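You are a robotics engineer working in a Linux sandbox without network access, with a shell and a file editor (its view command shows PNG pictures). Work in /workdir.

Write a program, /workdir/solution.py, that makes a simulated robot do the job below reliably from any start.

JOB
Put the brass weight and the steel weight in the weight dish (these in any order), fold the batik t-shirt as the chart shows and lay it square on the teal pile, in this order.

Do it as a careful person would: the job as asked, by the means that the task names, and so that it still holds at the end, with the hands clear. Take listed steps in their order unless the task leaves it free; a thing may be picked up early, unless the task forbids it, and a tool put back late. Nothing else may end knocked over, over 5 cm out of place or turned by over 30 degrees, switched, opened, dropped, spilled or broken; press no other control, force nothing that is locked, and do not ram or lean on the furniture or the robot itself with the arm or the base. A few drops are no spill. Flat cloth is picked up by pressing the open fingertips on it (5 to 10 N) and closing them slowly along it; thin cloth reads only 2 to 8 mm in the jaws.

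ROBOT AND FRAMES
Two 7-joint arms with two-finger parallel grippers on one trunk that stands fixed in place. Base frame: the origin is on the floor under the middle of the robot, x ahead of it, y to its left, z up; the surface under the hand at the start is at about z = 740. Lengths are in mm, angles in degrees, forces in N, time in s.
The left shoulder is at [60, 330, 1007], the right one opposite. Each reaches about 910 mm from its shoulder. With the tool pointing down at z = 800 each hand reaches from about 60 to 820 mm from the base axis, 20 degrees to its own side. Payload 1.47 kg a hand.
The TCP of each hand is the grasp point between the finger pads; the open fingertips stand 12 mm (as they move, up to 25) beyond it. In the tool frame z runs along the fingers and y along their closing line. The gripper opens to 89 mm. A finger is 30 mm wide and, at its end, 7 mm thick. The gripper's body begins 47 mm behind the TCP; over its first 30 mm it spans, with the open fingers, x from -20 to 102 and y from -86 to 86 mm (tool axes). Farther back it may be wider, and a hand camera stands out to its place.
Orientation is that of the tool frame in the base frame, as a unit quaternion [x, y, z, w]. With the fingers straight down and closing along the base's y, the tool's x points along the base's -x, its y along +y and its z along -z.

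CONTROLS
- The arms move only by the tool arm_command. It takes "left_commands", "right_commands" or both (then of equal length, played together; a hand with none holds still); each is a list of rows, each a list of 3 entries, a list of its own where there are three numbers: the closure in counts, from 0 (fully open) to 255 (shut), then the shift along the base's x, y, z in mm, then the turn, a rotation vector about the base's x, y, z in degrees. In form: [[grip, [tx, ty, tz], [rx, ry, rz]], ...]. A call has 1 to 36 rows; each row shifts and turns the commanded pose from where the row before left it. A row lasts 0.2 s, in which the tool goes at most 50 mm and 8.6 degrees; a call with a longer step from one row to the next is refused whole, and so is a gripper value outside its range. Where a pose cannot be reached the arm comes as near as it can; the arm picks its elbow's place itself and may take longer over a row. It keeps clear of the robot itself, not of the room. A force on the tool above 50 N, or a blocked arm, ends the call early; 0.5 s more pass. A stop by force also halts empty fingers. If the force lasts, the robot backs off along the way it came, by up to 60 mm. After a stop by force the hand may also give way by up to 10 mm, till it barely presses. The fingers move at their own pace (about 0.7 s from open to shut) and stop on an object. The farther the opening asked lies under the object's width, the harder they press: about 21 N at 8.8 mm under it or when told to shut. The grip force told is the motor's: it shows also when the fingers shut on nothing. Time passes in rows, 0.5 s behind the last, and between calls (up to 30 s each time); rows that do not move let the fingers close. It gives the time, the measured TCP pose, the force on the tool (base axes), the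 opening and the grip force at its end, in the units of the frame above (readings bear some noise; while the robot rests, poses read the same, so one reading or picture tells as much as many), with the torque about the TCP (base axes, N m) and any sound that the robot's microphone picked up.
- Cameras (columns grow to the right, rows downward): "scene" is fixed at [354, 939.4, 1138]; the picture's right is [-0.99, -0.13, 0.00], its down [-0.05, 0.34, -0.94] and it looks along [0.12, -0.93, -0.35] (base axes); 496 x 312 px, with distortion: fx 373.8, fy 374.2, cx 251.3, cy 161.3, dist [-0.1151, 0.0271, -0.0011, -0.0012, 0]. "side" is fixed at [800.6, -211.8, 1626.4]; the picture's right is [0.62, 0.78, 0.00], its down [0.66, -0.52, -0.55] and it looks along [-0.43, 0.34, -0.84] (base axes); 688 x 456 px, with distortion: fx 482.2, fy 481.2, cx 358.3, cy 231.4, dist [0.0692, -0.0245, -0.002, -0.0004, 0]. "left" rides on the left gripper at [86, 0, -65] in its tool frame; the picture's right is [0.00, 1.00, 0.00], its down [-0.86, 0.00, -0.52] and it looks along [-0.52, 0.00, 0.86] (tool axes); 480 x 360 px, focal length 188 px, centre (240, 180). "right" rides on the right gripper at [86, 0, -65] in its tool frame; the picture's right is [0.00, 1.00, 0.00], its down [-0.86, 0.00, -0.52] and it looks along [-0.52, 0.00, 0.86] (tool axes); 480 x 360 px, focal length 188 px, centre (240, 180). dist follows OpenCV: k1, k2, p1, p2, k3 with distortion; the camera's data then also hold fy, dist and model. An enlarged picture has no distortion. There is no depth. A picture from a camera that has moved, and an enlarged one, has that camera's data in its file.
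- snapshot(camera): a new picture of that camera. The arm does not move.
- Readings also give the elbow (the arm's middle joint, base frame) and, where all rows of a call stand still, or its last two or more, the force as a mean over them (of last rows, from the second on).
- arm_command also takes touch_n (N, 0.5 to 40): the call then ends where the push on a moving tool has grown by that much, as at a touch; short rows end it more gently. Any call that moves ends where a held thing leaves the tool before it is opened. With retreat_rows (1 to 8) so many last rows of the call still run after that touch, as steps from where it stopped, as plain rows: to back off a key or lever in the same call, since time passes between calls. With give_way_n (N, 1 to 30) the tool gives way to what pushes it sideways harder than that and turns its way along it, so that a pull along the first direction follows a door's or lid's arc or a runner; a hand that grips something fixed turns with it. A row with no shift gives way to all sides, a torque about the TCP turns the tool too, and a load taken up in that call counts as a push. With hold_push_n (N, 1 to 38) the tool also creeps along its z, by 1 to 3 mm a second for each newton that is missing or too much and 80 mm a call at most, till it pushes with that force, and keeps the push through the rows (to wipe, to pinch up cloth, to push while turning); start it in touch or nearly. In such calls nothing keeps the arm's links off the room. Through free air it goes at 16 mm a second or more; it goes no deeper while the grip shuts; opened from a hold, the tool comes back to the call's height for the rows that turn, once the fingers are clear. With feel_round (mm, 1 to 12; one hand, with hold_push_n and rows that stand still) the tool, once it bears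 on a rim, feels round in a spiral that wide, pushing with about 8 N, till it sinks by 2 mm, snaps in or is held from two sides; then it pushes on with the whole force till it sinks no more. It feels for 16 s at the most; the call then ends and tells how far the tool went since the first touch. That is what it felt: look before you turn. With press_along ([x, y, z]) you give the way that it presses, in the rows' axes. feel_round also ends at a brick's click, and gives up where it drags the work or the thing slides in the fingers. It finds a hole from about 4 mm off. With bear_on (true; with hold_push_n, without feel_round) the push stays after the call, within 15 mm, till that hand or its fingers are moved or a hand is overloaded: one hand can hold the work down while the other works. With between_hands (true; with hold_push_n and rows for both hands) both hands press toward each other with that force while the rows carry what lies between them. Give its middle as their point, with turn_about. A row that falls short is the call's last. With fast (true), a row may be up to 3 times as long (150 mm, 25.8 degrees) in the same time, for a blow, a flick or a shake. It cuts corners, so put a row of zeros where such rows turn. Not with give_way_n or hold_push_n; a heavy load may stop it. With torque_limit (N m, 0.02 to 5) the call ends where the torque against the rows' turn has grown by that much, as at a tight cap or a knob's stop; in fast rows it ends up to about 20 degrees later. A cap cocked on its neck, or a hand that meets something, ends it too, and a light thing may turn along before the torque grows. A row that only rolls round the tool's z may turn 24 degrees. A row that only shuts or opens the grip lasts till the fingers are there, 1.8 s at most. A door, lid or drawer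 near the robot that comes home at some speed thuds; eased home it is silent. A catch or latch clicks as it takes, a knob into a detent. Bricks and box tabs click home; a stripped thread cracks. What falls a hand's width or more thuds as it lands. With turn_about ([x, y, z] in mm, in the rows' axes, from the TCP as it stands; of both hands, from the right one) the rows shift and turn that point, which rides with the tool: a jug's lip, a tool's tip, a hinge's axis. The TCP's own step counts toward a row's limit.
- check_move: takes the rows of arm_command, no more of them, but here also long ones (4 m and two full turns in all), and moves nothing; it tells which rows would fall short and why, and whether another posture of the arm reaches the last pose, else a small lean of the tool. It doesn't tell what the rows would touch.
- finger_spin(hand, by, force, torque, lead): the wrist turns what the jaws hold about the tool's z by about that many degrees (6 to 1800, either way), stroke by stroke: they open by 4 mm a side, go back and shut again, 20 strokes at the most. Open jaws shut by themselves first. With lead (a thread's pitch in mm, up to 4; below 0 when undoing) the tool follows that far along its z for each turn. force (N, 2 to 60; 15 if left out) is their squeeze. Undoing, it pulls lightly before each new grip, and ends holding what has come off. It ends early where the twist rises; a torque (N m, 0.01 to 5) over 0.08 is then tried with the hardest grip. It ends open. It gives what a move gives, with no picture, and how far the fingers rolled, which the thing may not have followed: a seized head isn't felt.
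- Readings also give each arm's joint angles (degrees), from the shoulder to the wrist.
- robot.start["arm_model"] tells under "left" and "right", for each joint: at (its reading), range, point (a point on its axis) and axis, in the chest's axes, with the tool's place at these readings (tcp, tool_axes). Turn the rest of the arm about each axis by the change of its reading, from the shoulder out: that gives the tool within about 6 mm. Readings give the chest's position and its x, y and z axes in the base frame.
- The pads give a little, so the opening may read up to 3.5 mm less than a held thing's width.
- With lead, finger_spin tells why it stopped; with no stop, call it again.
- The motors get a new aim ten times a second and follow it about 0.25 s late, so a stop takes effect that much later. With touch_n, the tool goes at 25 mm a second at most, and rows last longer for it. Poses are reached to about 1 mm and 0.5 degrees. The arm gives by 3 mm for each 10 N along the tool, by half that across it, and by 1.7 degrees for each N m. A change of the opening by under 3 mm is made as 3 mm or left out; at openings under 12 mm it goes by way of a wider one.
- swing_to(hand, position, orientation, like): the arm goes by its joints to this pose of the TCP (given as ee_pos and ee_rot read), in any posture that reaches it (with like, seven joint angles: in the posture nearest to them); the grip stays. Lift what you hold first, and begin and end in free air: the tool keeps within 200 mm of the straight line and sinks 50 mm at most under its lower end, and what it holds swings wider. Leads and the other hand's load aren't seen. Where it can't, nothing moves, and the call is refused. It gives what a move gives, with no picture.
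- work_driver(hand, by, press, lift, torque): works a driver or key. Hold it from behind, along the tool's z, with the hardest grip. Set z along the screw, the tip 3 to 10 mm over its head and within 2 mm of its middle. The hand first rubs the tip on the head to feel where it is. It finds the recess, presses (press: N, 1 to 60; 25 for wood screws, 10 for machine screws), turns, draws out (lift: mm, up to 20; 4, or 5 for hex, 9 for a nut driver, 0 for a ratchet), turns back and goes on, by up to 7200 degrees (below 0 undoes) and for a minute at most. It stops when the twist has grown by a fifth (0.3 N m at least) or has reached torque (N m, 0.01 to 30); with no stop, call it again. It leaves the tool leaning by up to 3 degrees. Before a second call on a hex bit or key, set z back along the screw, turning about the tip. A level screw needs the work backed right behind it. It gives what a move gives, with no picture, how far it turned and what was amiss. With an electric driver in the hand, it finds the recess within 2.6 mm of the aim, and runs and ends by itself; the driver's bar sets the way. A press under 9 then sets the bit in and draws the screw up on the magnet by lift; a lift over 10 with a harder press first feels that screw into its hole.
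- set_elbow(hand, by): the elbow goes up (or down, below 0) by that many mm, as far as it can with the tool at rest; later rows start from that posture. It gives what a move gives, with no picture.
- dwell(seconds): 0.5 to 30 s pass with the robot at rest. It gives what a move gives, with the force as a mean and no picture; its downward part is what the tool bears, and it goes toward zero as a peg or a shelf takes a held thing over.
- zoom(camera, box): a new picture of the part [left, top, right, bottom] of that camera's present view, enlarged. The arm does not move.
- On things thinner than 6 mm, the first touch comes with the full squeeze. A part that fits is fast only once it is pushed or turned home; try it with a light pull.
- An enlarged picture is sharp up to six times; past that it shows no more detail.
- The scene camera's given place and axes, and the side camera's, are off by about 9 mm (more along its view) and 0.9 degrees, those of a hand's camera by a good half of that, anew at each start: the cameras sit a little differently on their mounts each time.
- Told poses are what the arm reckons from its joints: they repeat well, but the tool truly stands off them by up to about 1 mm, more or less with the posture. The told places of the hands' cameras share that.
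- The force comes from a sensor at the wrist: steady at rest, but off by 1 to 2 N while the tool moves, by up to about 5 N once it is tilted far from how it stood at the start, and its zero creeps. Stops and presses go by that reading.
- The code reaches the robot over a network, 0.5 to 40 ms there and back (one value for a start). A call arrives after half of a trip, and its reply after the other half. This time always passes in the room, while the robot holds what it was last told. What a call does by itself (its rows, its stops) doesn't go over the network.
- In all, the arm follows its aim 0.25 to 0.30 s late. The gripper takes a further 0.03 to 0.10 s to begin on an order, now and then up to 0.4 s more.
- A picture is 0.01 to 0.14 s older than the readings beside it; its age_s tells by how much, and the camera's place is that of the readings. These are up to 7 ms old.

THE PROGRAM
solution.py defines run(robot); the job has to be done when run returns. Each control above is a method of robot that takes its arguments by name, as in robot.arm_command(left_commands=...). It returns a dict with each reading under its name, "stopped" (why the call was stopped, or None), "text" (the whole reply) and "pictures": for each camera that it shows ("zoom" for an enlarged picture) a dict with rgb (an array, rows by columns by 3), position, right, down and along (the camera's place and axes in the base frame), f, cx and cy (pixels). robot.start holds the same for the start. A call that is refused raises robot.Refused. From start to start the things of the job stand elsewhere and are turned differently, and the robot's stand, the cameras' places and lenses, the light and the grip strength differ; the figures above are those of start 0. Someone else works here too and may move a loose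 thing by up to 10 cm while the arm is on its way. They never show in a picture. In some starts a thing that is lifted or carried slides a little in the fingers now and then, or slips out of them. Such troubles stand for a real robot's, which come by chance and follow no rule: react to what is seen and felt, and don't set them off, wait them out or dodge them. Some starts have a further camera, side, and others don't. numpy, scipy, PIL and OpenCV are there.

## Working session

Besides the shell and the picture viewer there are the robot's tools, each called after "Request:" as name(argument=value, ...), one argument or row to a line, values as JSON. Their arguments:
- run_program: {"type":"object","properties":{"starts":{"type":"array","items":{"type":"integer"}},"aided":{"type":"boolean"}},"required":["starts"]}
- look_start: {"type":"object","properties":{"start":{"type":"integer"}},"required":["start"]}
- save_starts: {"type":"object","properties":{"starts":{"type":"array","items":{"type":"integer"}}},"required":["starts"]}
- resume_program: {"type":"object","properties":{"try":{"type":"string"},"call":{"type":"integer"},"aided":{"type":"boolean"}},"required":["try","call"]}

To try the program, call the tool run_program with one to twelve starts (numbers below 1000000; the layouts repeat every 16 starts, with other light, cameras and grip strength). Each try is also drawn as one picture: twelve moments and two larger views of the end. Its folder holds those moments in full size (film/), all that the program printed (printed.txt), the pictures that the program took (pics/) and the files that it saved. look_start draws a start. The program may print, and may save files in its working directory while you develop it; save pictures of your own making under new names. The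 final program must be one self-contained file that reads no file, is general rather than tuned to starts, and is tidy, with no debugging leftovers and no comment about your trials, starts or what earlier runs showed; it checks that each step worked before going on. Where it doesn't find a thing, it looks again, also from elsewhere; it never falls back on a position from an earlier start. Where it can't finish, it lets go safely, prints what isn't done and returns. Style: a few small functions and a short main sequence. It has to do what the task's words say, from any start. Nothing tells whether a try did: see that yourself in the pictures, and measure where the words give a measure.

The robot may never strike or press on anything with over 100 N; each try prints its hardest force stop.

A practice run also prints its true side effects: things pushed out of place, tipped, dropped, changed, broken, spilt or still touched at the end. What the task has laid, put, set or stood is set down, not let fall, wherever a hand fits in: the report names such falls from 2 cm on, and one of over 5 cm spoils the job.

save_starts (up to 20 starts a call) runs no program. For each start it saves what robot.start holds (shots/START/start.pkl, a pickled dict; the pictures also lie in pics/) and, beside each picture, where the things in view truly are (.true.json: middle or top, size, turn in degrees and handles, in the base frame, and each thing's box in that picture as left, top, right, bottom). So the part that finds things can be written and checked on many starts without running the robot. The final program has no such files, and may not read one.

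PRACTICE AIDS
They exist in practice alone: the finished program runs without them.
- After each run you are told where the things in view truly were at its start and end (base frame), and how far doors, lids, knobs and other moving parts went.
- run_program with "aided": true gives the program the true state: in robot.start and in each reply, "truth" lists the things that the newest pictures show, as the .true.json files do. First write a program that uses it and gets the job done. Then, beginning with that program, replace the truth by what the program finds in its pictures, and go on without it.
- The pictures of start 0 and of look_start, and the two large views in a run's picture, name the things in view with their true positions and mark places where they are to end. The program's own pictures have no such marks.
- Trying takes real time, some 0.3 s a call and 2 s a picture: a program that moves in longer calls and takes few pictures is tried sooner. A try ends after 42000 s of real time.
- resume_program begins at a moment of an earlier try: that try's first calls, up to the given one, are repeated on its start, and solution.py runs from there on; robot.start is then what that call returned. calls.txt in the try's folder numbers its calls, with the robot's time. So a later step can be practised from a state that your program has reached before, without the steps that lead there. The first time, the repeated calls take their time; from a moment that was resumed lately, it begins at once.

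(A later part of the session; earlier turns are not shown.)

```bash
cd /workdir; ls runs | tail -30
```

```text
010_start23
010_start25
010_start28
010_start29
010_start30
010_start31
011_start33
011_start34
011_start36
011_start37
011_start38
011_start39
011_start40
011_start41
011_start42
011_start45
011_start47
011_start48
012_start0
012_start1
012_start112
012_start13
012_start16
012_start32
012_start4
012_start48
012_start64
012_start80
012_start9
012_start96
```

```bash
cd /workdir; cat dev/main.py
```

```text
"""Puts both weights in the dish, folds the t-shirt as the chart shows and lays it on the pile.

A pose is [x, y, z of the fingertips, yaw, lean toward x, lean toward y]. At yaw 180 the fingers
close along y and the hand's camera is on the far side. Shirt measures are u (from the hem toward
the collar) and v (to the left of that).
"""
import cv2
import numpy as np
from scipy import ndimage
from scipy.optimize import least_squares
from scipy.spatial.transform import Rotation

HANDS = ('left', 'right')
SIDE = {'left': 1, 'right': -1}
SHOULDER = {hand: np.array([60, 330 * SIDE[hand], 1007.0]) for hand in HANDS}
TIP = 25.0                  # nearly shut fingertips beyond the TCP
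CAMERA_AHEAD = 86.0
TABLE = 740.0
PILE_TOP = TABLE + 42
FOLDED_WIDTH = 182.0
MAP_ORIGIN, MAP_SIZE = np.array([100, -850]), (850, 1450)
STILL = [0, 0, 0]

K = dict(hop=42, hoff=4, hz=16, hlean=10, hu=14, lag=12, fop=48, foff=4, fforce=7, fdrag=15, fz=22, inward=1, fl=25, fr=0, gap=65, steps=2)


class Failed(Exception):
    """A step did not work."""


def unit(angle):
    return np.array([np.cos(np.radians(angle)), np.sin(np.radians(angle))])


def other(hand):
    return HANDS[1 - HANDS.index(hand)]


# ---------------------------------------------------------------- seeing

class View:
    """A hand camera's picture, with the camera's pose corrected for its mounting error."""

    def __init__(self, picture, error):
        self.picture = picture
        axes = np.array([picture[k] for k in ('right', 'down', 'along')], float).T
        self.position = picture['position'] + axes @ error[:3]
        lens = [[picture['f'], 0, picture['cx'] - 0.5], [0, picture['f'], picture['cy'] - 0.5], [0, 0, 1]]
        self.projection = lens @ (axes @ Rotation.from_rotvec(error[3:], degrees=True).as_matrix()).T

    def pixel(self, point):
        p = self.projection @ (point - self.position)
        return p[:2] / p[2]

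    def point(self, pixel, z):
        ray = np.linalg.solve(self.projection, np.r_[pixel, 1])
        return (self.position + ray * (z - self.position[2]) / ray[2])[:2]

    def map(self, z):
        """The level z from above (1 mm a pixel, columns along x) in log colours, and where it is seen."""
        rgb = np.log(self.picture['rgb'].astype(np.float32) + 8)
        clear = np.zeros(rgb.shape[:2], np.float32)
        clear[:215] = clear[:260, 172:308] = 1      # above and between the open fingers
        light = rgb.min(axis=2)[:200]
        rgb -= np.median(rgb[:200][light >= np.percentile(light, 90)], axis=0)
        plane = self.projection @ np.c_[np.eye(3)[:, :2], np.r_[MAP_ORIGIN, z] - self.position]
        image, seen = (cv2.warpPerspective(a, plane, MAP_SIZE, flags=cv2.INTER_LINEAR | cv2.WARP_INVERSE_MAP)
                       for a in (rgb, clear))
        return cv2.GaussianBlur(image, (0, 0), 1.2), cv2.erode(seen, np.ones((7, 7))) > 0.999

    def blobs(self, colour, z, least):
        """The filled patches of a colour that are larger than least (mm2), each with whether it is seen whole."""
        image, seen = self.map(z)
        r, g, b = cv2.split(image)
        red = (r - g > 0.45) & (g - b < 0.25)
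        mask = {'red': red,
                'teal': (g - r > 0.25) & (b - r > 0.15),
                'wood': (r - g > 0.25) & (r - b > 0.45) & (r - g > 0.8 * (g - b))}[colour] & seen
        labels, _ = ndimage.label(mask)
        areas = np.bincount(labels[mask], minlength=1)
        patches = [ndimage.binary_fill_holes(labels == k) for k in np.argsort(-areas) if areas[k] > least]
        return [(patch, seen[grown(patch, 2)].all()) for patch in patches]

    def rings(self, z, radius):
        """How much of a circle of this radius stands out round each place of the map (1 at most)."""
        image, seen = self.map(z)
        gx, gy = cv2.Sobel(image, -1, 1, 0) / 8, cv2.Sobel(image, -1, 0, 1) / 8
        weight = seen / ((gx * gx + gy * gy).sum(2) + 0.03 ** 2)
        y, x = np.mgrid[-radius - 5:radius + 6, -radius - 5:radius + 6]
        ring = np.exp(-((np.hypot(x, y) - radius) / 2) ** 2)
        ring, angle = ring / ring.sum(), 2 * np.arctan2(y, x)
        return (cv2.filter2D((gx * gx - gy * gy).sum(2) * weight, -1, ring * np.cos(angle))
                + cv2.filter2D(2 * (gx * gy).sum(2) * weight, -1, ring * np.sin(angle)))


def grown(mask, by):
    return cv2.dilate(mask.astype(np.uint8), np.ones((2 * by + 1, 2 * by + 1))) > 0


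def points_of(mask):
    return np.argwhere(mask)[:, ::-1] + MAP_ORIGIN


def hull(mask):
    outline = cv2.convexHull(cv2.findNonZero(mask.astype(np.uint8)))
    return cv2.fillConvexPoly(np.zeros(mask.shape, np.uint8), outline, 1) > 0


def span(values):
    """The ends of an evenly filled range, unmoved by a few strays."""
    low, high = np.percentile(values, [5, 95])
    return np.array([low, high]) + np.array([-1, 1]) * (high - low) / 18


class Shape:
    """A flat thing in a frame that is square with its edges, with u nearest to the given heading."""

    def __init__(self, mask, heading):
        smooth = cv2.GaussianBlur(mask.astype(np.float32), (0, 0), 5)
        normals = cv2.Sobel(smooth, -1, 1, 0) + 1j * cv2.Sobel(smooth, -1, 0, 1)
        normals = normals[abs(normals) > 0.2]
        off = (np.angle(normals, deg=True) - heading + 45) % 90 - 45
        turns = np.arange(-45, 45, 0.25)
        votes = [np.exp(-(((off - turn + 45) % 90 - 45) / 5) ** 2).sum() for turn in turns]
        self.heading = heading + turns[np.argmax(votes)]
        self.axes = np.array([unit(self.heading), unit(self.heading + 90)])
        self.u, self.v = self.axes @ points_of(mask).T
        self.area = len(self.u)
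        self.middle = self.at(span(self.u).mean(), span(self.v).mean())
        self.size = np.array([np.ptp(span(self.u)), np.ptp(span(self.v))])

    def at(self, u, v):
        return np.array([u, v]) @ self.axes

    def sides(self, u, half=15):
        return span(self.v[abs(self.u - u) < half])

    def ends(self, v, half=8):
        return span(self.u[abs(self.v - v) < half])


def flower_in(view, z):
    """The middle of the five petals on the largest piece of cloth in view."""
    cloth = view.blobs('teal', z, 15000)
    petals = [points_of(patch).mean(0) for patch, whole in view.blobs('red', z, 150)
              if whole and cloth and cloth[0][0][patch].all()]
    return np.mean(petals, axis=0) if len(petals) == 5 else None


def weights_in(view):
    """The places where a round foot with a knob above it stands."""
    score = (view.rings(TABLE + 11, 22) + view.rings(TABLE + 33, 11)) / 2
    cloths = [hull(patch) for patch, _ in view.blobs('teal', TABLE + 11, 2000)]
    for petal, _ in view.blobs('red', TABLE + 11, 100):
        if any(cloth[petal].any() for cloth in cloths):
            score[grown(petal, 20)] = 0
    peaks = (score == cv2.dilate(score, np.ones((41, 41)))) & (score > 0.45)
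    return list(points_of(peaks)[np.argsort(-score[peaks])].astype(float))


def dish_in(view):
    for patch, whole in view.blobs('wood', TABLE + 20, 3000):
        dish = Shape(hull(patch), 90)
        if whole and np.allclose(sorted(dish.size), [85, 140], atol=22):
            return dish if dish.size[0] > dish.size[1] else Shape(hull(patch), 0)
    return None


def cloth_in(view, near, heading, z, convex=False):
    """The piece of teal cloth that lies at this place, if all of it is seen."""
    for patch, whole in view.blobs('teal', z, 15000):
        if whole and np.linalg.norm(points_of(patch).mean(0) - near) < 160:
            return Shape(hull(patch) if convex else patch, heading)
    return None


# ---------------------------------------------------------------- moving

def pose(xy, z, yaw=180, lean=(0, 0)):
    return np.array([*xy, z, yaw, *lean], float)


def shifted(poses, xy=(0, 0), z=0):
    return {hand: p + pose(xy, z, 0) for hand, p in poses.items()}


def rotation(p):
    return Rotation.from_rotvec([p[5], -p[4], 0], degrees=True) * Rotation.from_euler('yz', [180, p[3]], degrees=True)


def tcp(p):
    return p[:3] - TIP * rotation(p).apply([0, 0, 1])


def bearing(hand, p):
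    return np.degrees(np.arctan2(*(p[:2] - SHOULDER[hand][:2])[::-1]))


def distance(hand, xy):
    return np.linalg.norm(xy - SHOULDER[hand][:2])


def reachable(hand, p, way=None):
    """The pose with the fingers leant away from the shoulder as far as the arm's length demands."""
    p = p.copy()
    for _ in range(60):
        axis = rotation(p).apply([0, 0, 1])
        wrist = p[:3] - 272 * axis - SHOULDER[hand]
        if np.hypot(wrist @ axis, np.linalg.norm(np.cross(wrist, axis)) - 76) < 632:
            break
        p[4:] += unit(bearing(hand, p) if way is None else way)
    return p


def elbow_up(model, hand, p):
    """The joint angles that reach the pose with the arm in an upright plane."""
    def miss(angles):
        place, turn = np.array(model['tcp'], float), Rotation.from_matrix(np.transpose(model['tool_axes']))
        for axis, point, change in reversed(list(zip(model['axis'], model['point'], angles - model['at']))):
            joint = Rotation.from_rotvec(np.multiply(axis, change), degrees=True)
            place, turn = point + joint.apply(place - point), joint * turn
        place[2] += SHOULDER[hand][2]
        return np.r_[place - tcp(p), 5 * (turn * rotation(p).inv()).as_rotvec(degrees=True), 0.2 * angles[2]]
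    swivel = -SIDE[hand] * bearing(hand, p)
    return least_squares(miss, [swivel, 10, 0, 100, 0, 80, swivel - SIDE[hand] * (180 - p[3])]).x


def counts(opening):
    return int(round(255 * (1 - opening / 89)))


class Arms:
    """The two arms and their cameras."""

    def __init__(self, robot):
        self.robot = robot
        self.state = robot.start
        self.closure = {hand: 0 for hand in HANDS}
        self.camera_error = {hand: np.zeros(6) for hand in HANDS}

    def pose(self, hand):
        turn = Rotation.from_quat(self.state[hand + '_ee_rot'])
        axis = turn.apply([0, 0, 1])
        slant = max(np.hypot(*axis[:2]), 1e-9)
        tip = self.state[hand + '_ee_pos'] + TIP * axis
        p = pose(tip[:2], tip[2], 0, axis[:2] / slant * np.degrees(np.arctan2(slant, -axis[2])))
        yaw = -(rotation(p).inv() * turn).as_rotvec(degrees=True)[2]
        wound = bearing(hand, p) + 180 + SIDE[hand] * self.state[hand + '_joint angles'][6]
        p[3] = yaw + 360 * round((wound - yaw) / 360)
        return p

    def opening(self, hand):
        return self.state[hand + '_opening']

    def command(self, rows, **options):
        self.state = self.robot.arm_command(**{hand + '_commands': rows[hand] for hand in rows}, **options)
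        if self.state['stopped']:
            raise Failed(self.state['stopped'])

    def move(self, *waypoints, step=45, **options):
        """Takes the hands through waypoints ({hand: pose}), by at most step mm a row."""
        last = {hand: self.pose(hand) for hand in waypoints[0]}
        rows = {hand: [] for hand in last}
        for goal in waypoints:
            count = int(max(max(np.linalg.norm(tcp(goal[hand]) - tcp(last[hand])) / step,
                                np.linalg.norm((goal[hand] - last[hand])[3:]) / 7.5) for hand in last)) + 1
            for hand in last:
                way = np.linspace(last[hand], goal[hand], count + 1)
                rows[hand] += [[self.closure[hand], (tcp(b) - tcp(a)).tolist(),
                                (rotation(b) * rotation(a).inv()).as_rotvec(degrees=True).tolist()]
                               for a, b in zip(way, way[1:])]
            last = goal
        for first in range(0, len(rows[hand]), 36):
            self.command({hand: rows[hand][first:first + 36] for hand in rows}, **options)

    def swing(self, hand, p):
        """Goes through free air to the pose and ends with the elbow up."""
        like = elbow_up(self.robot.start['arm_model'][hand], hand, p)
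        try:
            self.state = self.robot.swing_to(hand=hand, position=tcp(p).tolist(),
                                             orientation=rotation(p).as_quat().tolist(), like=like.tolist())
        except self.robot.Refused as why:
            print('refused', why)
            self.move({hand: p})

    def grip(self, hands, opening):
        self.closure.update({hand: counts(opening) for hand in hands})
        self.command({hand: [[self.closure[hand], STILL, STILL]] for hand in hands})

    def park(self, hand):
        rest = pose((340, 480 * SIDE[hand]), 960)
        if np.linalg.norm(self.pose(hand)[:3] - rest[:3]) > 20:
            self.swing(hand, rest)

    def look(self, hand, p):
        """A picture from this pose, with the other hand out of the way."""
        self.park(other(hand))
        self.closure[hand] = 0
        self.move({hand: reachable(hand, p)})
        return View(self.robot.snapshot(camera=hand)['pictures'][hand], self.camera_error[hand])

    def look_at(self, xy, z, hand=None, lean=0):
        """A picture from the height z with this place amid its clear part; at lean 15 it is from straight above."""
        hand = hand or min(HANDS, key=lambda h: distance(h, xy))
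        p = pose(xy, z, 180, (lean, 0))
        for _ in range(3):
            leant = reachable(hand, p)
            camera, ray = rotation(leant).apply([[CAMERA_AHEAD, 0, -90], [-0.27, 0, 1]])
            p[:2] = xy - (camera + ray * (TABLE - z - camera[2]) / ray[2])[:2]
        return self.look(hand, p)

    def find(self, name, finder, xy, z, hand=None, lean=0):
        """Looks at a place, then round it from higher up, till the finder sees its thing."""
        for shift in ([0, 0], [0, 0], [-70, 0], [70, 0], [0, -150], [0, 150]):
            found = finder(self.look_at(np.add(xy, shift), z, hand, lean))
            if found is not None:
                return found
            z = max(z, 1060)
        raise Failed(f'cannot find {name}')


def calibrate(arms, hand, flower):
    """Finds the camera's mounting error from pictures of the flower at several turns and heights."""
    sightings = []
    for turn, z, behind, aside in ((0, 1020, 110, 0), (0, 900, 40, 110), (0, 900, 110, -40), (90, 900, 130, -70),
                                   (90, 1000, 30, 60), (-70, 900, 30, 80), (-70, 1000, 90, -20)):
        ahead = unit(turn * SIDE[hand])
        place = flower + (behind - CAMERA_AHEAD) * ahead - aside * SIDE[hand] * np.array([ahead[1], -ahead[0]])
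        view = arms.look(hand, pose(place, z, 180 + turn * SIDE[hand]))
        seen = flower_in(view, TABLE + 4)
        if seen is not None:
            sightings.append((view.picture, view.pixel(np.r_[seen, TABLE + 4])))
    if len(sightings) < 4:
        raise Failed('cannot see the flower to set the cameras by')

    def misfit(x):
        gaps = [View(picture, x[:6]).point(pixel, TABLE + 4) - x[6:] for picture, pixel in sightings]
        return np.r_[np.ravel(gaps) / 0.7, x[:3] / 4, x[3:6] / 0.4]
    fit = least_squares(misfit, np.r_[np.zeros(6), flower], loss='soft_l1', f_scale=2)
    print('calib', hand, len(sightings), fit.x.round(2), (fit.fun[:-6] * .7).round(1))
    arms.camera_error[hand] = fit.x[:6]
    return fit.x[6:]


# ---------------------------------------------------------------- the weights

def in_dish(dish, xy):
    return (abs(dish.axes @ (xy - dish.middle)) < [50, 25]).all()


def loose_weights(arms, dish, flower):
    """The weights that stand outside the dish, the nearest to it first."""
    found = []
    for hand in HANDS:
        for xy in weights_in(arms.look_at(flower + [-170, 190 * SIDE[hand]], 1000, hand)):
            if not in_dish(dish, xy) and all(np.linalg.norm(xy - known) > 30 for known in found):
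                found.append(xy)
    return sorted(found, key=lambda xy: np.linalg.norm(xy - dish.middle))


def carry_weight(arms, weight, dish, slot):
    """Takes a weight by its knob and sets it down in one half of the dish."""
    hand = min(HANDS, key=lambda h: max(distance(h, weight), distance(h, dish.middle)))

    def nearest(view):
        return min((xy for xy in weights_in(view) if not in_dish(dish, xy) and np.linalg.norm(xy - weight) < 130),
                   key=lambda xy: np.linalg.norm(xy - weight), default=None)
    weight = arms.find('the weight', nearest, weight, 880, hand)
    print('weight', weight)
    knob = {hand: reachable(hand, pose(weight, TABLE + 16))}
    arms.closure[hand] = counts(50)
    arms.move(shifted(knob, z=50))
    arms.move(knob, touch_n=6)
    arms.grip([hand], 0)
    if not 10 < arms.opening(hand) < 26:
        raise Failed('the knob is not in the fingers')
    place = {hand: reachable(hand, pose(dish.middle + 28 * slot * dish.axes[0], TABLE + 21.5))}
    arms.move(shifted(knob, z=32), shifted(place, z=27), place, step=30)
    arms.grip([hand], 32)
    arms.move(shifted(place, z=90))


def put_weights(arms, flower):
    for slot in (1, -1, 0, 0, 0):
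        dish = arms.find('the dish', dish_in, flower + [-220, 300], 1000)
        view = arms.look_at(dish.middle, 880)
        dish = dish_in(view) or dish
        inside = [xy for xy in weights_in(view) if in_dish(dish, xy)]
        print('dish', dish.middle, dish.heading, dish.size, inside)
        if len(inside) == 2:
            return
        slot = -np.sign((inside[0] - dish.middle) @ dish.axes[0]) if inside else 1
        loose = loose_weights(arms, dish, flower)
        print('loose', loose)
        try:
            if loose:
                carry_weight(arms, loose[0], dish, slot)
        except Failed as why:
            print('retry', why)
            let_go(arms)
    raise Failed('the weights are not both in the dish')


# ---------------------------------------------------------------- the shirt

def let_go(arms):
    arms.grip(HANDS, 45)
    arms.move({hand: pose(arms.pose(hand)[:2], max(arms.pose(hand)[2], 850), arms.pose(hand)[3], arms.pose(hand)[4:])
               for hand in HANDS})


def pinch(arms, grips, opening, force=7):
    """Presses the open fingertips on the cloth and closes them along it."""
    for hand in reversed(HANDS):
        if hand in grips:
            arms.swing(hand, reachable(hand, shifted(grips, (0, 60 * SIDE[hand]), 120)[hand]))
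    arms.closure.update({hand: counts(opening) for hand in grips})
    arms.move(shifted(grips, z=70), grips)
    steps = [opening] * 2 + list(np.linspace(opening, 0, K['steps'] + 1)) + [0]
    arms.closure.update({hand: 255 for hand in grips})
    arms.command({hand: [[counts(s), STILL, STILL] for s in steps] for hand in grips},
                 hold_push_n=force, press_along=[0, 0, -1])
    mark(arms, 'pinch', grips)
    if min(arms.opening(hand) for hand in grips) < 1.2:
        raise Failed('the cloth is not in the fingers')


def release(arms, poses, way):
    """Opens the fingers and strokes the pinched edge flat along the way it was laid."""
    mark(arms, 'release', poses)
    arms.grip(poses, 22)
    arms.move(shifted(poses, 45 * way), shifted(poses, 45 * way, 80), step=20)


def mark(arms, name, hands=()):
    pass


def turn_face_down(arms, shirt):
    """Lifts the shirt by its left fold line and lays it down across the table, back up and that side folded in."""
    middle = shirt.sides(shirt.u.min() + 100, 60).mean()
    hem, top = shirt.ends(middle + 93)
    print('shirt', shirt.heading, shirt.at(hem, middle), top - hem)
    length = top - hem - 29
    start, centre = shirt.at(hem + 18 + length / 2, middle + 93), shirt.at(hem, middle)
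    slant = np.linalg.norm(reachable('right', pose(shirt.at(top - 11, middle + 93), TABLE + 10, 180, 20 * shirt.axes[0]),
                                     shirt.heading)[4:])

    def line(xy, z, heading, lean=20):
        return {'left': reachable('left', pose(xy - length / 2 * unit(heading), z, 180 + heading)),
                'right': reachable('right', pose(xy + length / 2 * unit(heading), z + 15 * np.sin(np.radians(lean)),
                                                 180 + heading, lean * unit(heading)))}
    pinch(arms, line(start, TABLE + 6, shirt.heading, slant), 32)
    end = np.array([max(centre[0] + 25, 318), centre[1]])
    lift = np.array([min(start[0], 490), start[1] - 60])
    arms.move(line(start - [0, 10], TABLE + 50, shirt.heading, slant), line(lift, TABLE + 220, shirt.heading - 10),
              line(lift - [0, 30], TABLE + 345, -30), line(end + [322, 0], TABLE + 350, -75),
              line(end + [352, 0], TABLE + 345, -90), step=35)
    mark(arms, 'hang')
    laid = line(end, TABLE + 12, -90)
    arms.move(line(end + [332, 0], TABLE + 315, -90), line(end + [222, 0], TABLE + 210, -90),
              line(end + [42, 0], TABLE + 47, -90), laid, step=25)
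    release(arms, laid, np.array([-1, 0]))
    return end + [160, 0]


def arc(start, length, height, angle):
    """How far along and how high a pinched edge is at this angle of its fold."""
    angle = np.radians(angle)
    return length * (1 - np.cos(angle)) / 2, start + (height - start) * angle / np.pi + 0.4 * length * np.sin(angle)


def fold_side(arms, shirt):
    """Folds the far side and its sleeve in."""
    hem = shirt.u.min()
    near, far = shirt.sides(hem + 40)
    hem = shirt.ends(far - 25)[0]
    tip = shirt.v.max()
    cuff = shirt.u[shirt.v > tip - 12].mean() - 4
    print('half', shirt.heading, shirt.at(hem, near), far - near, shirt.sides(hem + 220) - near, tip - shirt.sides(cuff, 5)[0], cuff - hem, shirt.u.max() - hem)
    way = -shirt.axes[1]
    grips = {'left': shirt.at(hem + 20, far - 11), 'right': shirt.at(cuff, tip - 11)}
    travel = {'left': 2 * (far - near - FOLDED_WIDTH) - 64, 'right': 2 * (tip - shirt.sides(cuff, 25)[0] - FOLDED_WIDTH) - 64}

    def at(angle):
        points = {hand: arc(TABLE + 6, travel[hand], TABLE + 13, angle) for hand in HANDS}
        return {hand: reachable(hand, pose(grips[hand] + along * way, z, 180 + shirt.heading)) for hand, (along, z) in points.items()}
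    pinch(arms, at(0), 30)
    arms.move(*[at(angle) for angle in range(15, 181, 15)], step=35)
    release(arms, at(180), way)
    return shirt.at(hem + 220, near + FOLDED_WIDTH / 2 + 14)


def pair(xy, z, heading, lean, left_turn=180, right_lean=0):
    """Both hands side by side across a strip of cloth, closing along the heading; the left one leans outward."""
    across = unit(heading + 90)
    return {'left': reachable('left', pose(xy - K['gap'] * across, z + 15 * np.sin(np.radians(lean)), heading + 90 + left_turn, lean * across)),
            'right': reachable('right', pose(xy + K['gap'] * across, z + 15 * np.sin(np.radians(right_lean)), heading + 270, -right_lean * across))}


def fold_hem(arms, strip):
    """Draws the strip to the left, out of the pile's way, and folds the hem up to the collar."""
    middle = strip.sides(strip.u.min() + 40).mean()
    hem = np.mean([strip.ends(middle + v)[0] for v in (-65, 65)])
    target = strip.sides(hem + 400).mean()
    print('strip', strip.heading, strip.at(hem, middle), [np.ptp(strip.sides(hem + u)).round() for u in (30, 130, 230, 340, 400)], target - middle, strip.u.max() - hem)
    opening, off = K['hop'], K['hoff']
    travel = strip.u.max() - K['hu'] - hem - 2 * (opening - off) - 3
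    shift = max(0, 90 - strip.at(hem + 225 - opening / 2, middle)[1])
    print('shift', shift, 'collar to', strip.at(strip.u.max() - opening / 2 - shift, target))

    def at(angle, back):
        along, z = arc(TABLE + 10, travel, TABLE + K['hz'], angle)
        return pair(strip.at(hem + opening / 2 - off + along - back, middle + (target - middle) * angle / 180), z,
                    strip.heading, K['hlean'] * min(1, angle / 90), 0)
    pinch(arms, at(0, 0), opening)
    arms.move(at(15, 0), at(30, 0), at(45, 0), at(45, shift + K['lag']), step=35)
    mark(arms, 'drawn')
    arms.move(*[at(angle, shift) for angle in range(60, 181, 15)], step=35)
    release(arms, at(180, shift), strip.axes[0])
    return strip.at(strip.u.max() - 130 - shift, target)


def push_pile(arms, pile, middle, heading):
    """Slides the pile to this place and heading with two fingertips against the side of its lowest shirt."""
    way = np.sign(middle[1] - pile.middle[1])
    mean = (pile.heading + heading) / 2
    along, across = (np.array([unit(mean), unit(mean + 90)]) @ (middle - pile.middle))
    offset = np.clip(-90 * along / abs(across), -45, 45)

    def fingers(share, gap, z):
        turn = pile.heading + share * (heading - pile.heading)
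        inward = way * unit(turn + 90)
        xy = pile.middle + share * (middle - pile.middle) + offset * unit(turn) - (99 + gap) * inward
        return {'right': pose(xy, TABLE + z, 180 - 90 * way + turn, 20 * inward)}
    arms.closure['right'] = 0
    arms.swing('right', fingers(0, 30, 130)['right'])
    arms.move(fingers(0, 30, -2))
    arms.move(*[fingers(share, 0, -2) for share in np.linspace(0, 1, 6)], step=16)
    mark(arms, 'pushed', ['right'])
    arms.move(fingers(1, 30, 0), fingers(1, 30, 130))


def lay_on_pile(arms, packet, pile, top=PILE_TOP):
    """Lifts the folded shirt by its fold and lays it on the pile, turned over."""
    middle = span(packet.v).mean()
    crease = packet.ends(middle, 70)[0]
    length = packet.u.max() - crease
    print('packet', packet.heading, packet.middle, packet.size, length, packet.at(packet.u.max(), middle))
    print('pile', pile.heading, pile.middle, pile.size, np.ptp(pile.u))
    opening, off = K['fop'], K['foff']
    hang = length - (opening - off) + 8
    style = (K['fl'], 180 * K['inward'], K['fr'])

    def lifted(along, z):
        return pair(packet.at(crease + opening / 2 - off + along, middle), TABLE + z, packet.heading, *style)

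    def over(ahead, z):
        end = pile.at(pile.ends(span(pile.v).mean(), 40)[0] + opening - off + 2, span(pile.v).mean())
        return pair(end + ahead * pile.axes[0], top + z, pile.heading - 180, *style)
    pinch(arms, lifted(0, 20), opening, K['fforce'])
    arms.move(lifted(10, 60), lifted(0.6 * hang, hang), lifted(0.6 * hang, hang + 70), step=30)
    mark(arms, 'hang')
    far = hang - 10 + K['fdrag']
    arms.move(over(far, hang + 25), step=35)
    mark(arms, 'over')
    arms.move(over(far - 8, hang), over(0.5 * far, 0.55 * hang), step=22)
    mark(arms, 'half')
    arms.move(over(25, K['fz'] + 25), over(0, K['fz']), step=22)
    release(arms, over(0, K['fz']), -pile.axes[0])


def run(robot):
    arms = Arms(robot)
    for hand in HANDS:
        arms.park(hand)
    flower = arms.find('the shirt', lambda view: flower_in(view, TABLE + 4), np.array([560, -50]), 1060, 'right', 15)
    for hand in HANDS:
        flower = calibrate(arms, hand, flower)
    put_weights(arms, flower)

    def cloth(near, heading, level, z, convex=False):
        return arms.find('the shirt', lambda view: cloth_in(view, near, heading, level, convex), near, z, 'right', 15)
    place = turn_face_down(arms, cloth(flower - [40, 0], 0, TABLE + 2, 1110))
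    place = fold_side(arms, cloth(place, -90, TABLE + 4, 1060))
    place = fold_hem(arms, cloth(place, -90, TABLE + 6, 960))
    home = cloth(flower + [-130, -420], 0, PILE_TOP - 10, 1080, True)
    home = cloth(home.middle, 0, PILE_TOP - 10, 990, True)
    print('home', home.heading, home.middle)
    near = np.array([np.clip(home.middle[0], max(420, flower[0] - 165), 490), -280])
    print('near', near, home.heading / 2)
    push_pile(arms, home, near, home.heading / 2)
    pile = cloth(near, 0, PILE_TOP - 10, 990, True)
    lay_on_pile(arms, cloth(place, -90, TABLE + 10, 960), pile)
    done = cloth(pile.middle, pile.heading, PILE_TOP + 8, 1020, True)
    print('done', done.heading, done.middle, done.size)
    mark(arms, 'done')
    push_pile(arms, pile, home.middle, home.heading)
    done = cloth(home.middle, home.heading, PILE_TOP + 8, 1020, True)
    print('back', done.heading, done.middle, done.size)
    mark(arms, 'done')
```

```bash
cd /workdir; cat solution.py; cat dev/harness.py; cat dev/dry.py; cat dev/show.py
```

```text
import sys; sys.path.insert(0,'/workdir/dev')
import harness, dry
C=[(405,20,(420,-280,-5)),(405,-130,(471,-280,-12)),(485,-30,(490,-280,14))]
V={0:dict(hlean=0,fl=25),16:dict(hlean=10,fl=20),32:dict(hlean=15,fl=30),48:dict(hlean=0,gap=70,fl=15,fr=10),64:dict(hlean=5,fl=20,fr=10),
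   80:dict(hlean=10,inward=0,fl=10),96:dict(hlean=5,gap=70,fl=20),112:dict(hlean=20,inward=0,fl=25)}
def run(robot):
    k=harness.start_no()
    if k in V: dry.dry(robot,C,**V[k])
    else: dry.pushes(robot)
import sys, time, pickle, re, os, traceback
sys.path.insert(0,'/workdir/dev')
import numpy as np
np.set_printoptions(precision=1, suppress=True, linewidth=220)
import lib
def start_no(): return int(re.findall(r'start(\d+)',os.getcwd())[-1])
def instrument(M, robot):
    sys.stdout=open('log.txt','a',buffering=1)
    t0=time.time(); rec=[]; fixed={}
    def save(): pickle.dump(rec,open('rec.pkl','wb'))
    def caller():
        return '/'.join(f.name for f in traceback.extract_stack() if f.filename==M.__file__ and f.name not in('run','command','move','<lambda>','cloth'))
    def note(a,tag,goal=None):
        r=a.state; ex=[k[:5]+' '+str(r[k])[:150] for k in r if 'out of reach' in k]
        print(f"[{tag}] t={r['time']:.0f} real={time.time()-t0:.0f} {(r.get('stopped') or '')[:90]}",*[f"| {h[0]} {a.pose(h)} Fz{r[h+'_force'][2]} o={r[h+'_opening']}" for h in M.HANDS],*['SHORT '+e for e in ex])
    cmd=M.Arms.command; sw=M.Arms.swing; look=M.Arms.look
    def command(a,rows,**o):
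        try: cmd(a,rows,**o)
        finally: note(a,caller())
    def swing(a,h,p):
        sw(a,h,p); note(a,caller())
    def look_(a,h,p):
        v=look(a,h,p); rec.append(dict(tag=caller(),kind='look',hand=h,pic=v.picture,err=a.camera_error[h].copy(),t=a.state['time'],truth=last.get('truth'))); save()
        return v
    last={}
    class R:
        def __getattr__(s,n): return getattr(robot,n)
        def snapshot(s,camera):
            r=robot.snapshot(camera=camera); last['truth']=r.get('truth'); r.pop('truth',None); return r
    def mark(a,name,hands=()):
        tag=caller()+':'+name
        for h in hands: rec.append(dict(tag=tag,kind='hand',hand=h,pic=robot.snapshot(camera=h)['pictures'][h]))
        if name!='pinch':
            p=a.pose('right')[:3].copy()
            if name=='done': p[2]=800; p[0]-=40
            elif name!='release': p[2]=(p[2]+740)/2
            pic=robot.start['pictures']['scene']; u,v=lib.project(pic,p); s=pic['f']*(330 if 'turn' in tag else 230)/np.linalg.norm(p-pic['position']); H,W=pic['rgb'].shape[:2]; sy=s*.7
            box=[int(max(0,u-s)),int(max(0,v-sy)),int(min(W,u+s)),int(min(H,v+sy))]
            try: r=robot.zoom(camera='scene',box=box); rec.append(dict(tag=tag,kind='scene',pic=r['pictures']['zoom'],truth=r.get('truth')))
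            except Exception as e: print('zoom',e)
        save()
    M.Arms.command=command; M.Arms.swing=swing; M.Arms.look=look_; M.mark=mark
    return R()
def go(M,robot,**K):
    R=instrument(M,robot); M.K.update(K); print(M.K)
    try: M.run(R)
    except Exception: traceback.print_exc(file=sys.stdout); print('CRASH',file=sys.__stdout__)
import sys; sys.path.insert(0,'/workdir/dev')
import harness, main as M, numpy as np, cv2, traceback
def box(c,h,L,W):
    q=[np.array(c)+i*L/2*M.unit(h)+j*W/2*M.unit(h+90)-M.MAP_ORIGIN for i,j in((1,1),(1,-1),(-1,-1),(-1,1))]
    return M.Shape(cv2.fillConvexPoly(np.zeros(M.MAP_SIZE[::-1],np.uint8),np.int32(np.round(q)),1)>0,h)
def dry(robot,cases,**K):
    R=harness.instrument(M,robot); M.K.update(K); print(M.K); M.mark=lambda *a:None
    M.TABLE+=48; cmd=M.Arms.command
    def command(a,rows,**o):
        o.pop('hold_push_n',None); o.pop('press_along',None); cmd(a,rows,**o)
    M.Arms.command=command; M.Arms.opening=lambda a,h:5
    a=M.Arms(R)
    for h in M.HANDS: a.park(h)
    for xs,yc,pile in cases:
        print('CASE',xs,yc,pile)
        try:
            a.park('left'); a.move({'right':M.pose((xs-40,yc),960,180,(15,0))})
            p=M.fold_hem(a,box((xs,yc),-90,446,185))
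            a.park('left'); a.swing('right',M.pose(p-[40,0],960,180,(15,0)))
            M.lay_on_pile(a,box(p,-90,225,185),box(pile[:2],pile[2],215,178),M.TABLE+30)
        except Exception: traceback.print_exc(file=sys.stdout)
def pushes(robot):
    R=harness.instrument(M,robot); a=M.Arms(R)
    for h in M.HANDS: a.park(h)
    def cloth(near,z): 
        p=a.find('pile', lambda view: M.cloth_in(view, near, 0, 772, True), near, z, 'right', 15)
        print('SEEN',p.heading,p.middle,[(t['centre'],t['yaw']+90) for t in robot.snapshot(camera='right')['truth'] if 'folded' in t['name']]); return p
    t=np.array({1:(514,-592),9:(479,-557),13:(561,-534),4:(358,-591)}[harness.start_no()%16])
    home=cloth(t,990); goal=home.middle+[0,75]; print('GOAL',goal,home.heading*.7)
    M.push_pile(a,home,goal,home.heading*.7); p=cloth(goal,990)
    M.push_pile(a,p,home.middle,home.heading); cloth(home.middle,990)
import sys,glob,pickle,os; sys.path.insert(0,'/workdir/dev')
import numpy as np, cv2, main as M
def load(run,k): return pickle.load(open(f'/workdir/runs/{run}_start{k}/rec.pkl','rb'))
def starts(run): return sorted(int(p.split('start')[-1]) for p in glob.glob(f'/workdir/runs/{run}_start*'))
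def top(r,c,hx,hy,z,s=1.,ang=0):
    v=M.View(r['pic'],r['err']); X,Y=np.meshgrid(np.arange(hx,-hx,-s),np.arange(hy,-hy,-s),indexing='ij')
    a,b=M.unit(ang),M.unit(ang+90)
    P=np.stack([c[0]+X*a[0]+Y*b[0],c[1]+X*a[1]+Y*b[1],X*0+z],-1); p=(P-v.position)@v.projection.T; uv=(p[...,:2]/p[...,2:]).astype(np.float32)
    return cv2.remap(r['pic']['rgb'],uv[...,0],uv[...,1],cv2.INTER_CUBIC)
def centre(r,z):
    v=M.View(r['pic'],r['err']); c=v.point([240,125],z)
    L=[M.points_of(p).mean(0) for p,w in v.blobs('teal',z,10000)]
    return min(L,key=lambda q:np.linalg.norm(q-c)) if L else c
def norm(im): 
    g=np.percentile(im.reshape(-1,3),95,axis=0); return np.clip(255*(im/np.maximum(g,120)*.9)**.8,0,255).astype(np.uint8)
def sheet(name,ims,labels,cols,size=None):
    size=size or ims[0].shape[1::-1]; out=[]
    for i,l in zip(ims,labels):
        i=np.zeros((size[1],size[0],3),np.uint8) if i is None else cv2.resize(np.ascontiguousarray(i[:,:,::-1]),size,interpolation=cv2.INTER_AREA)
        cv2.putText(i,str(l),(4,18),0,.6,(0,0,0),3); cv2.putText(i,str(l),(4,18),0,.6,(0,255,255),1); out.append(i)
    while len(out)%cols: out.append(out[0]*0)
    cv2.imwrite(name,np.vstack([np.hstack(out[i:i+cols]) for i in range(0,len(out),cols)]))
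def after(rec,tag,n=0):
    idx=[i for i,r in enumerate(rec) if tag in r['tag']]
    L=[r for r in rec[idx[-1]+1:] if r['kind']=='look'] if idx else []
    return L[n] if len(L)>n else None
def pick(rec,a,b,kind,hand=None):
    L=[r for r in rec if a in r['tag'] and r['tag'].endswith(b) and r['kind']==kind and (hand is None or r.get('hand')==hand)]
    return L[-1]['pic']['rgb'] if L else None
```

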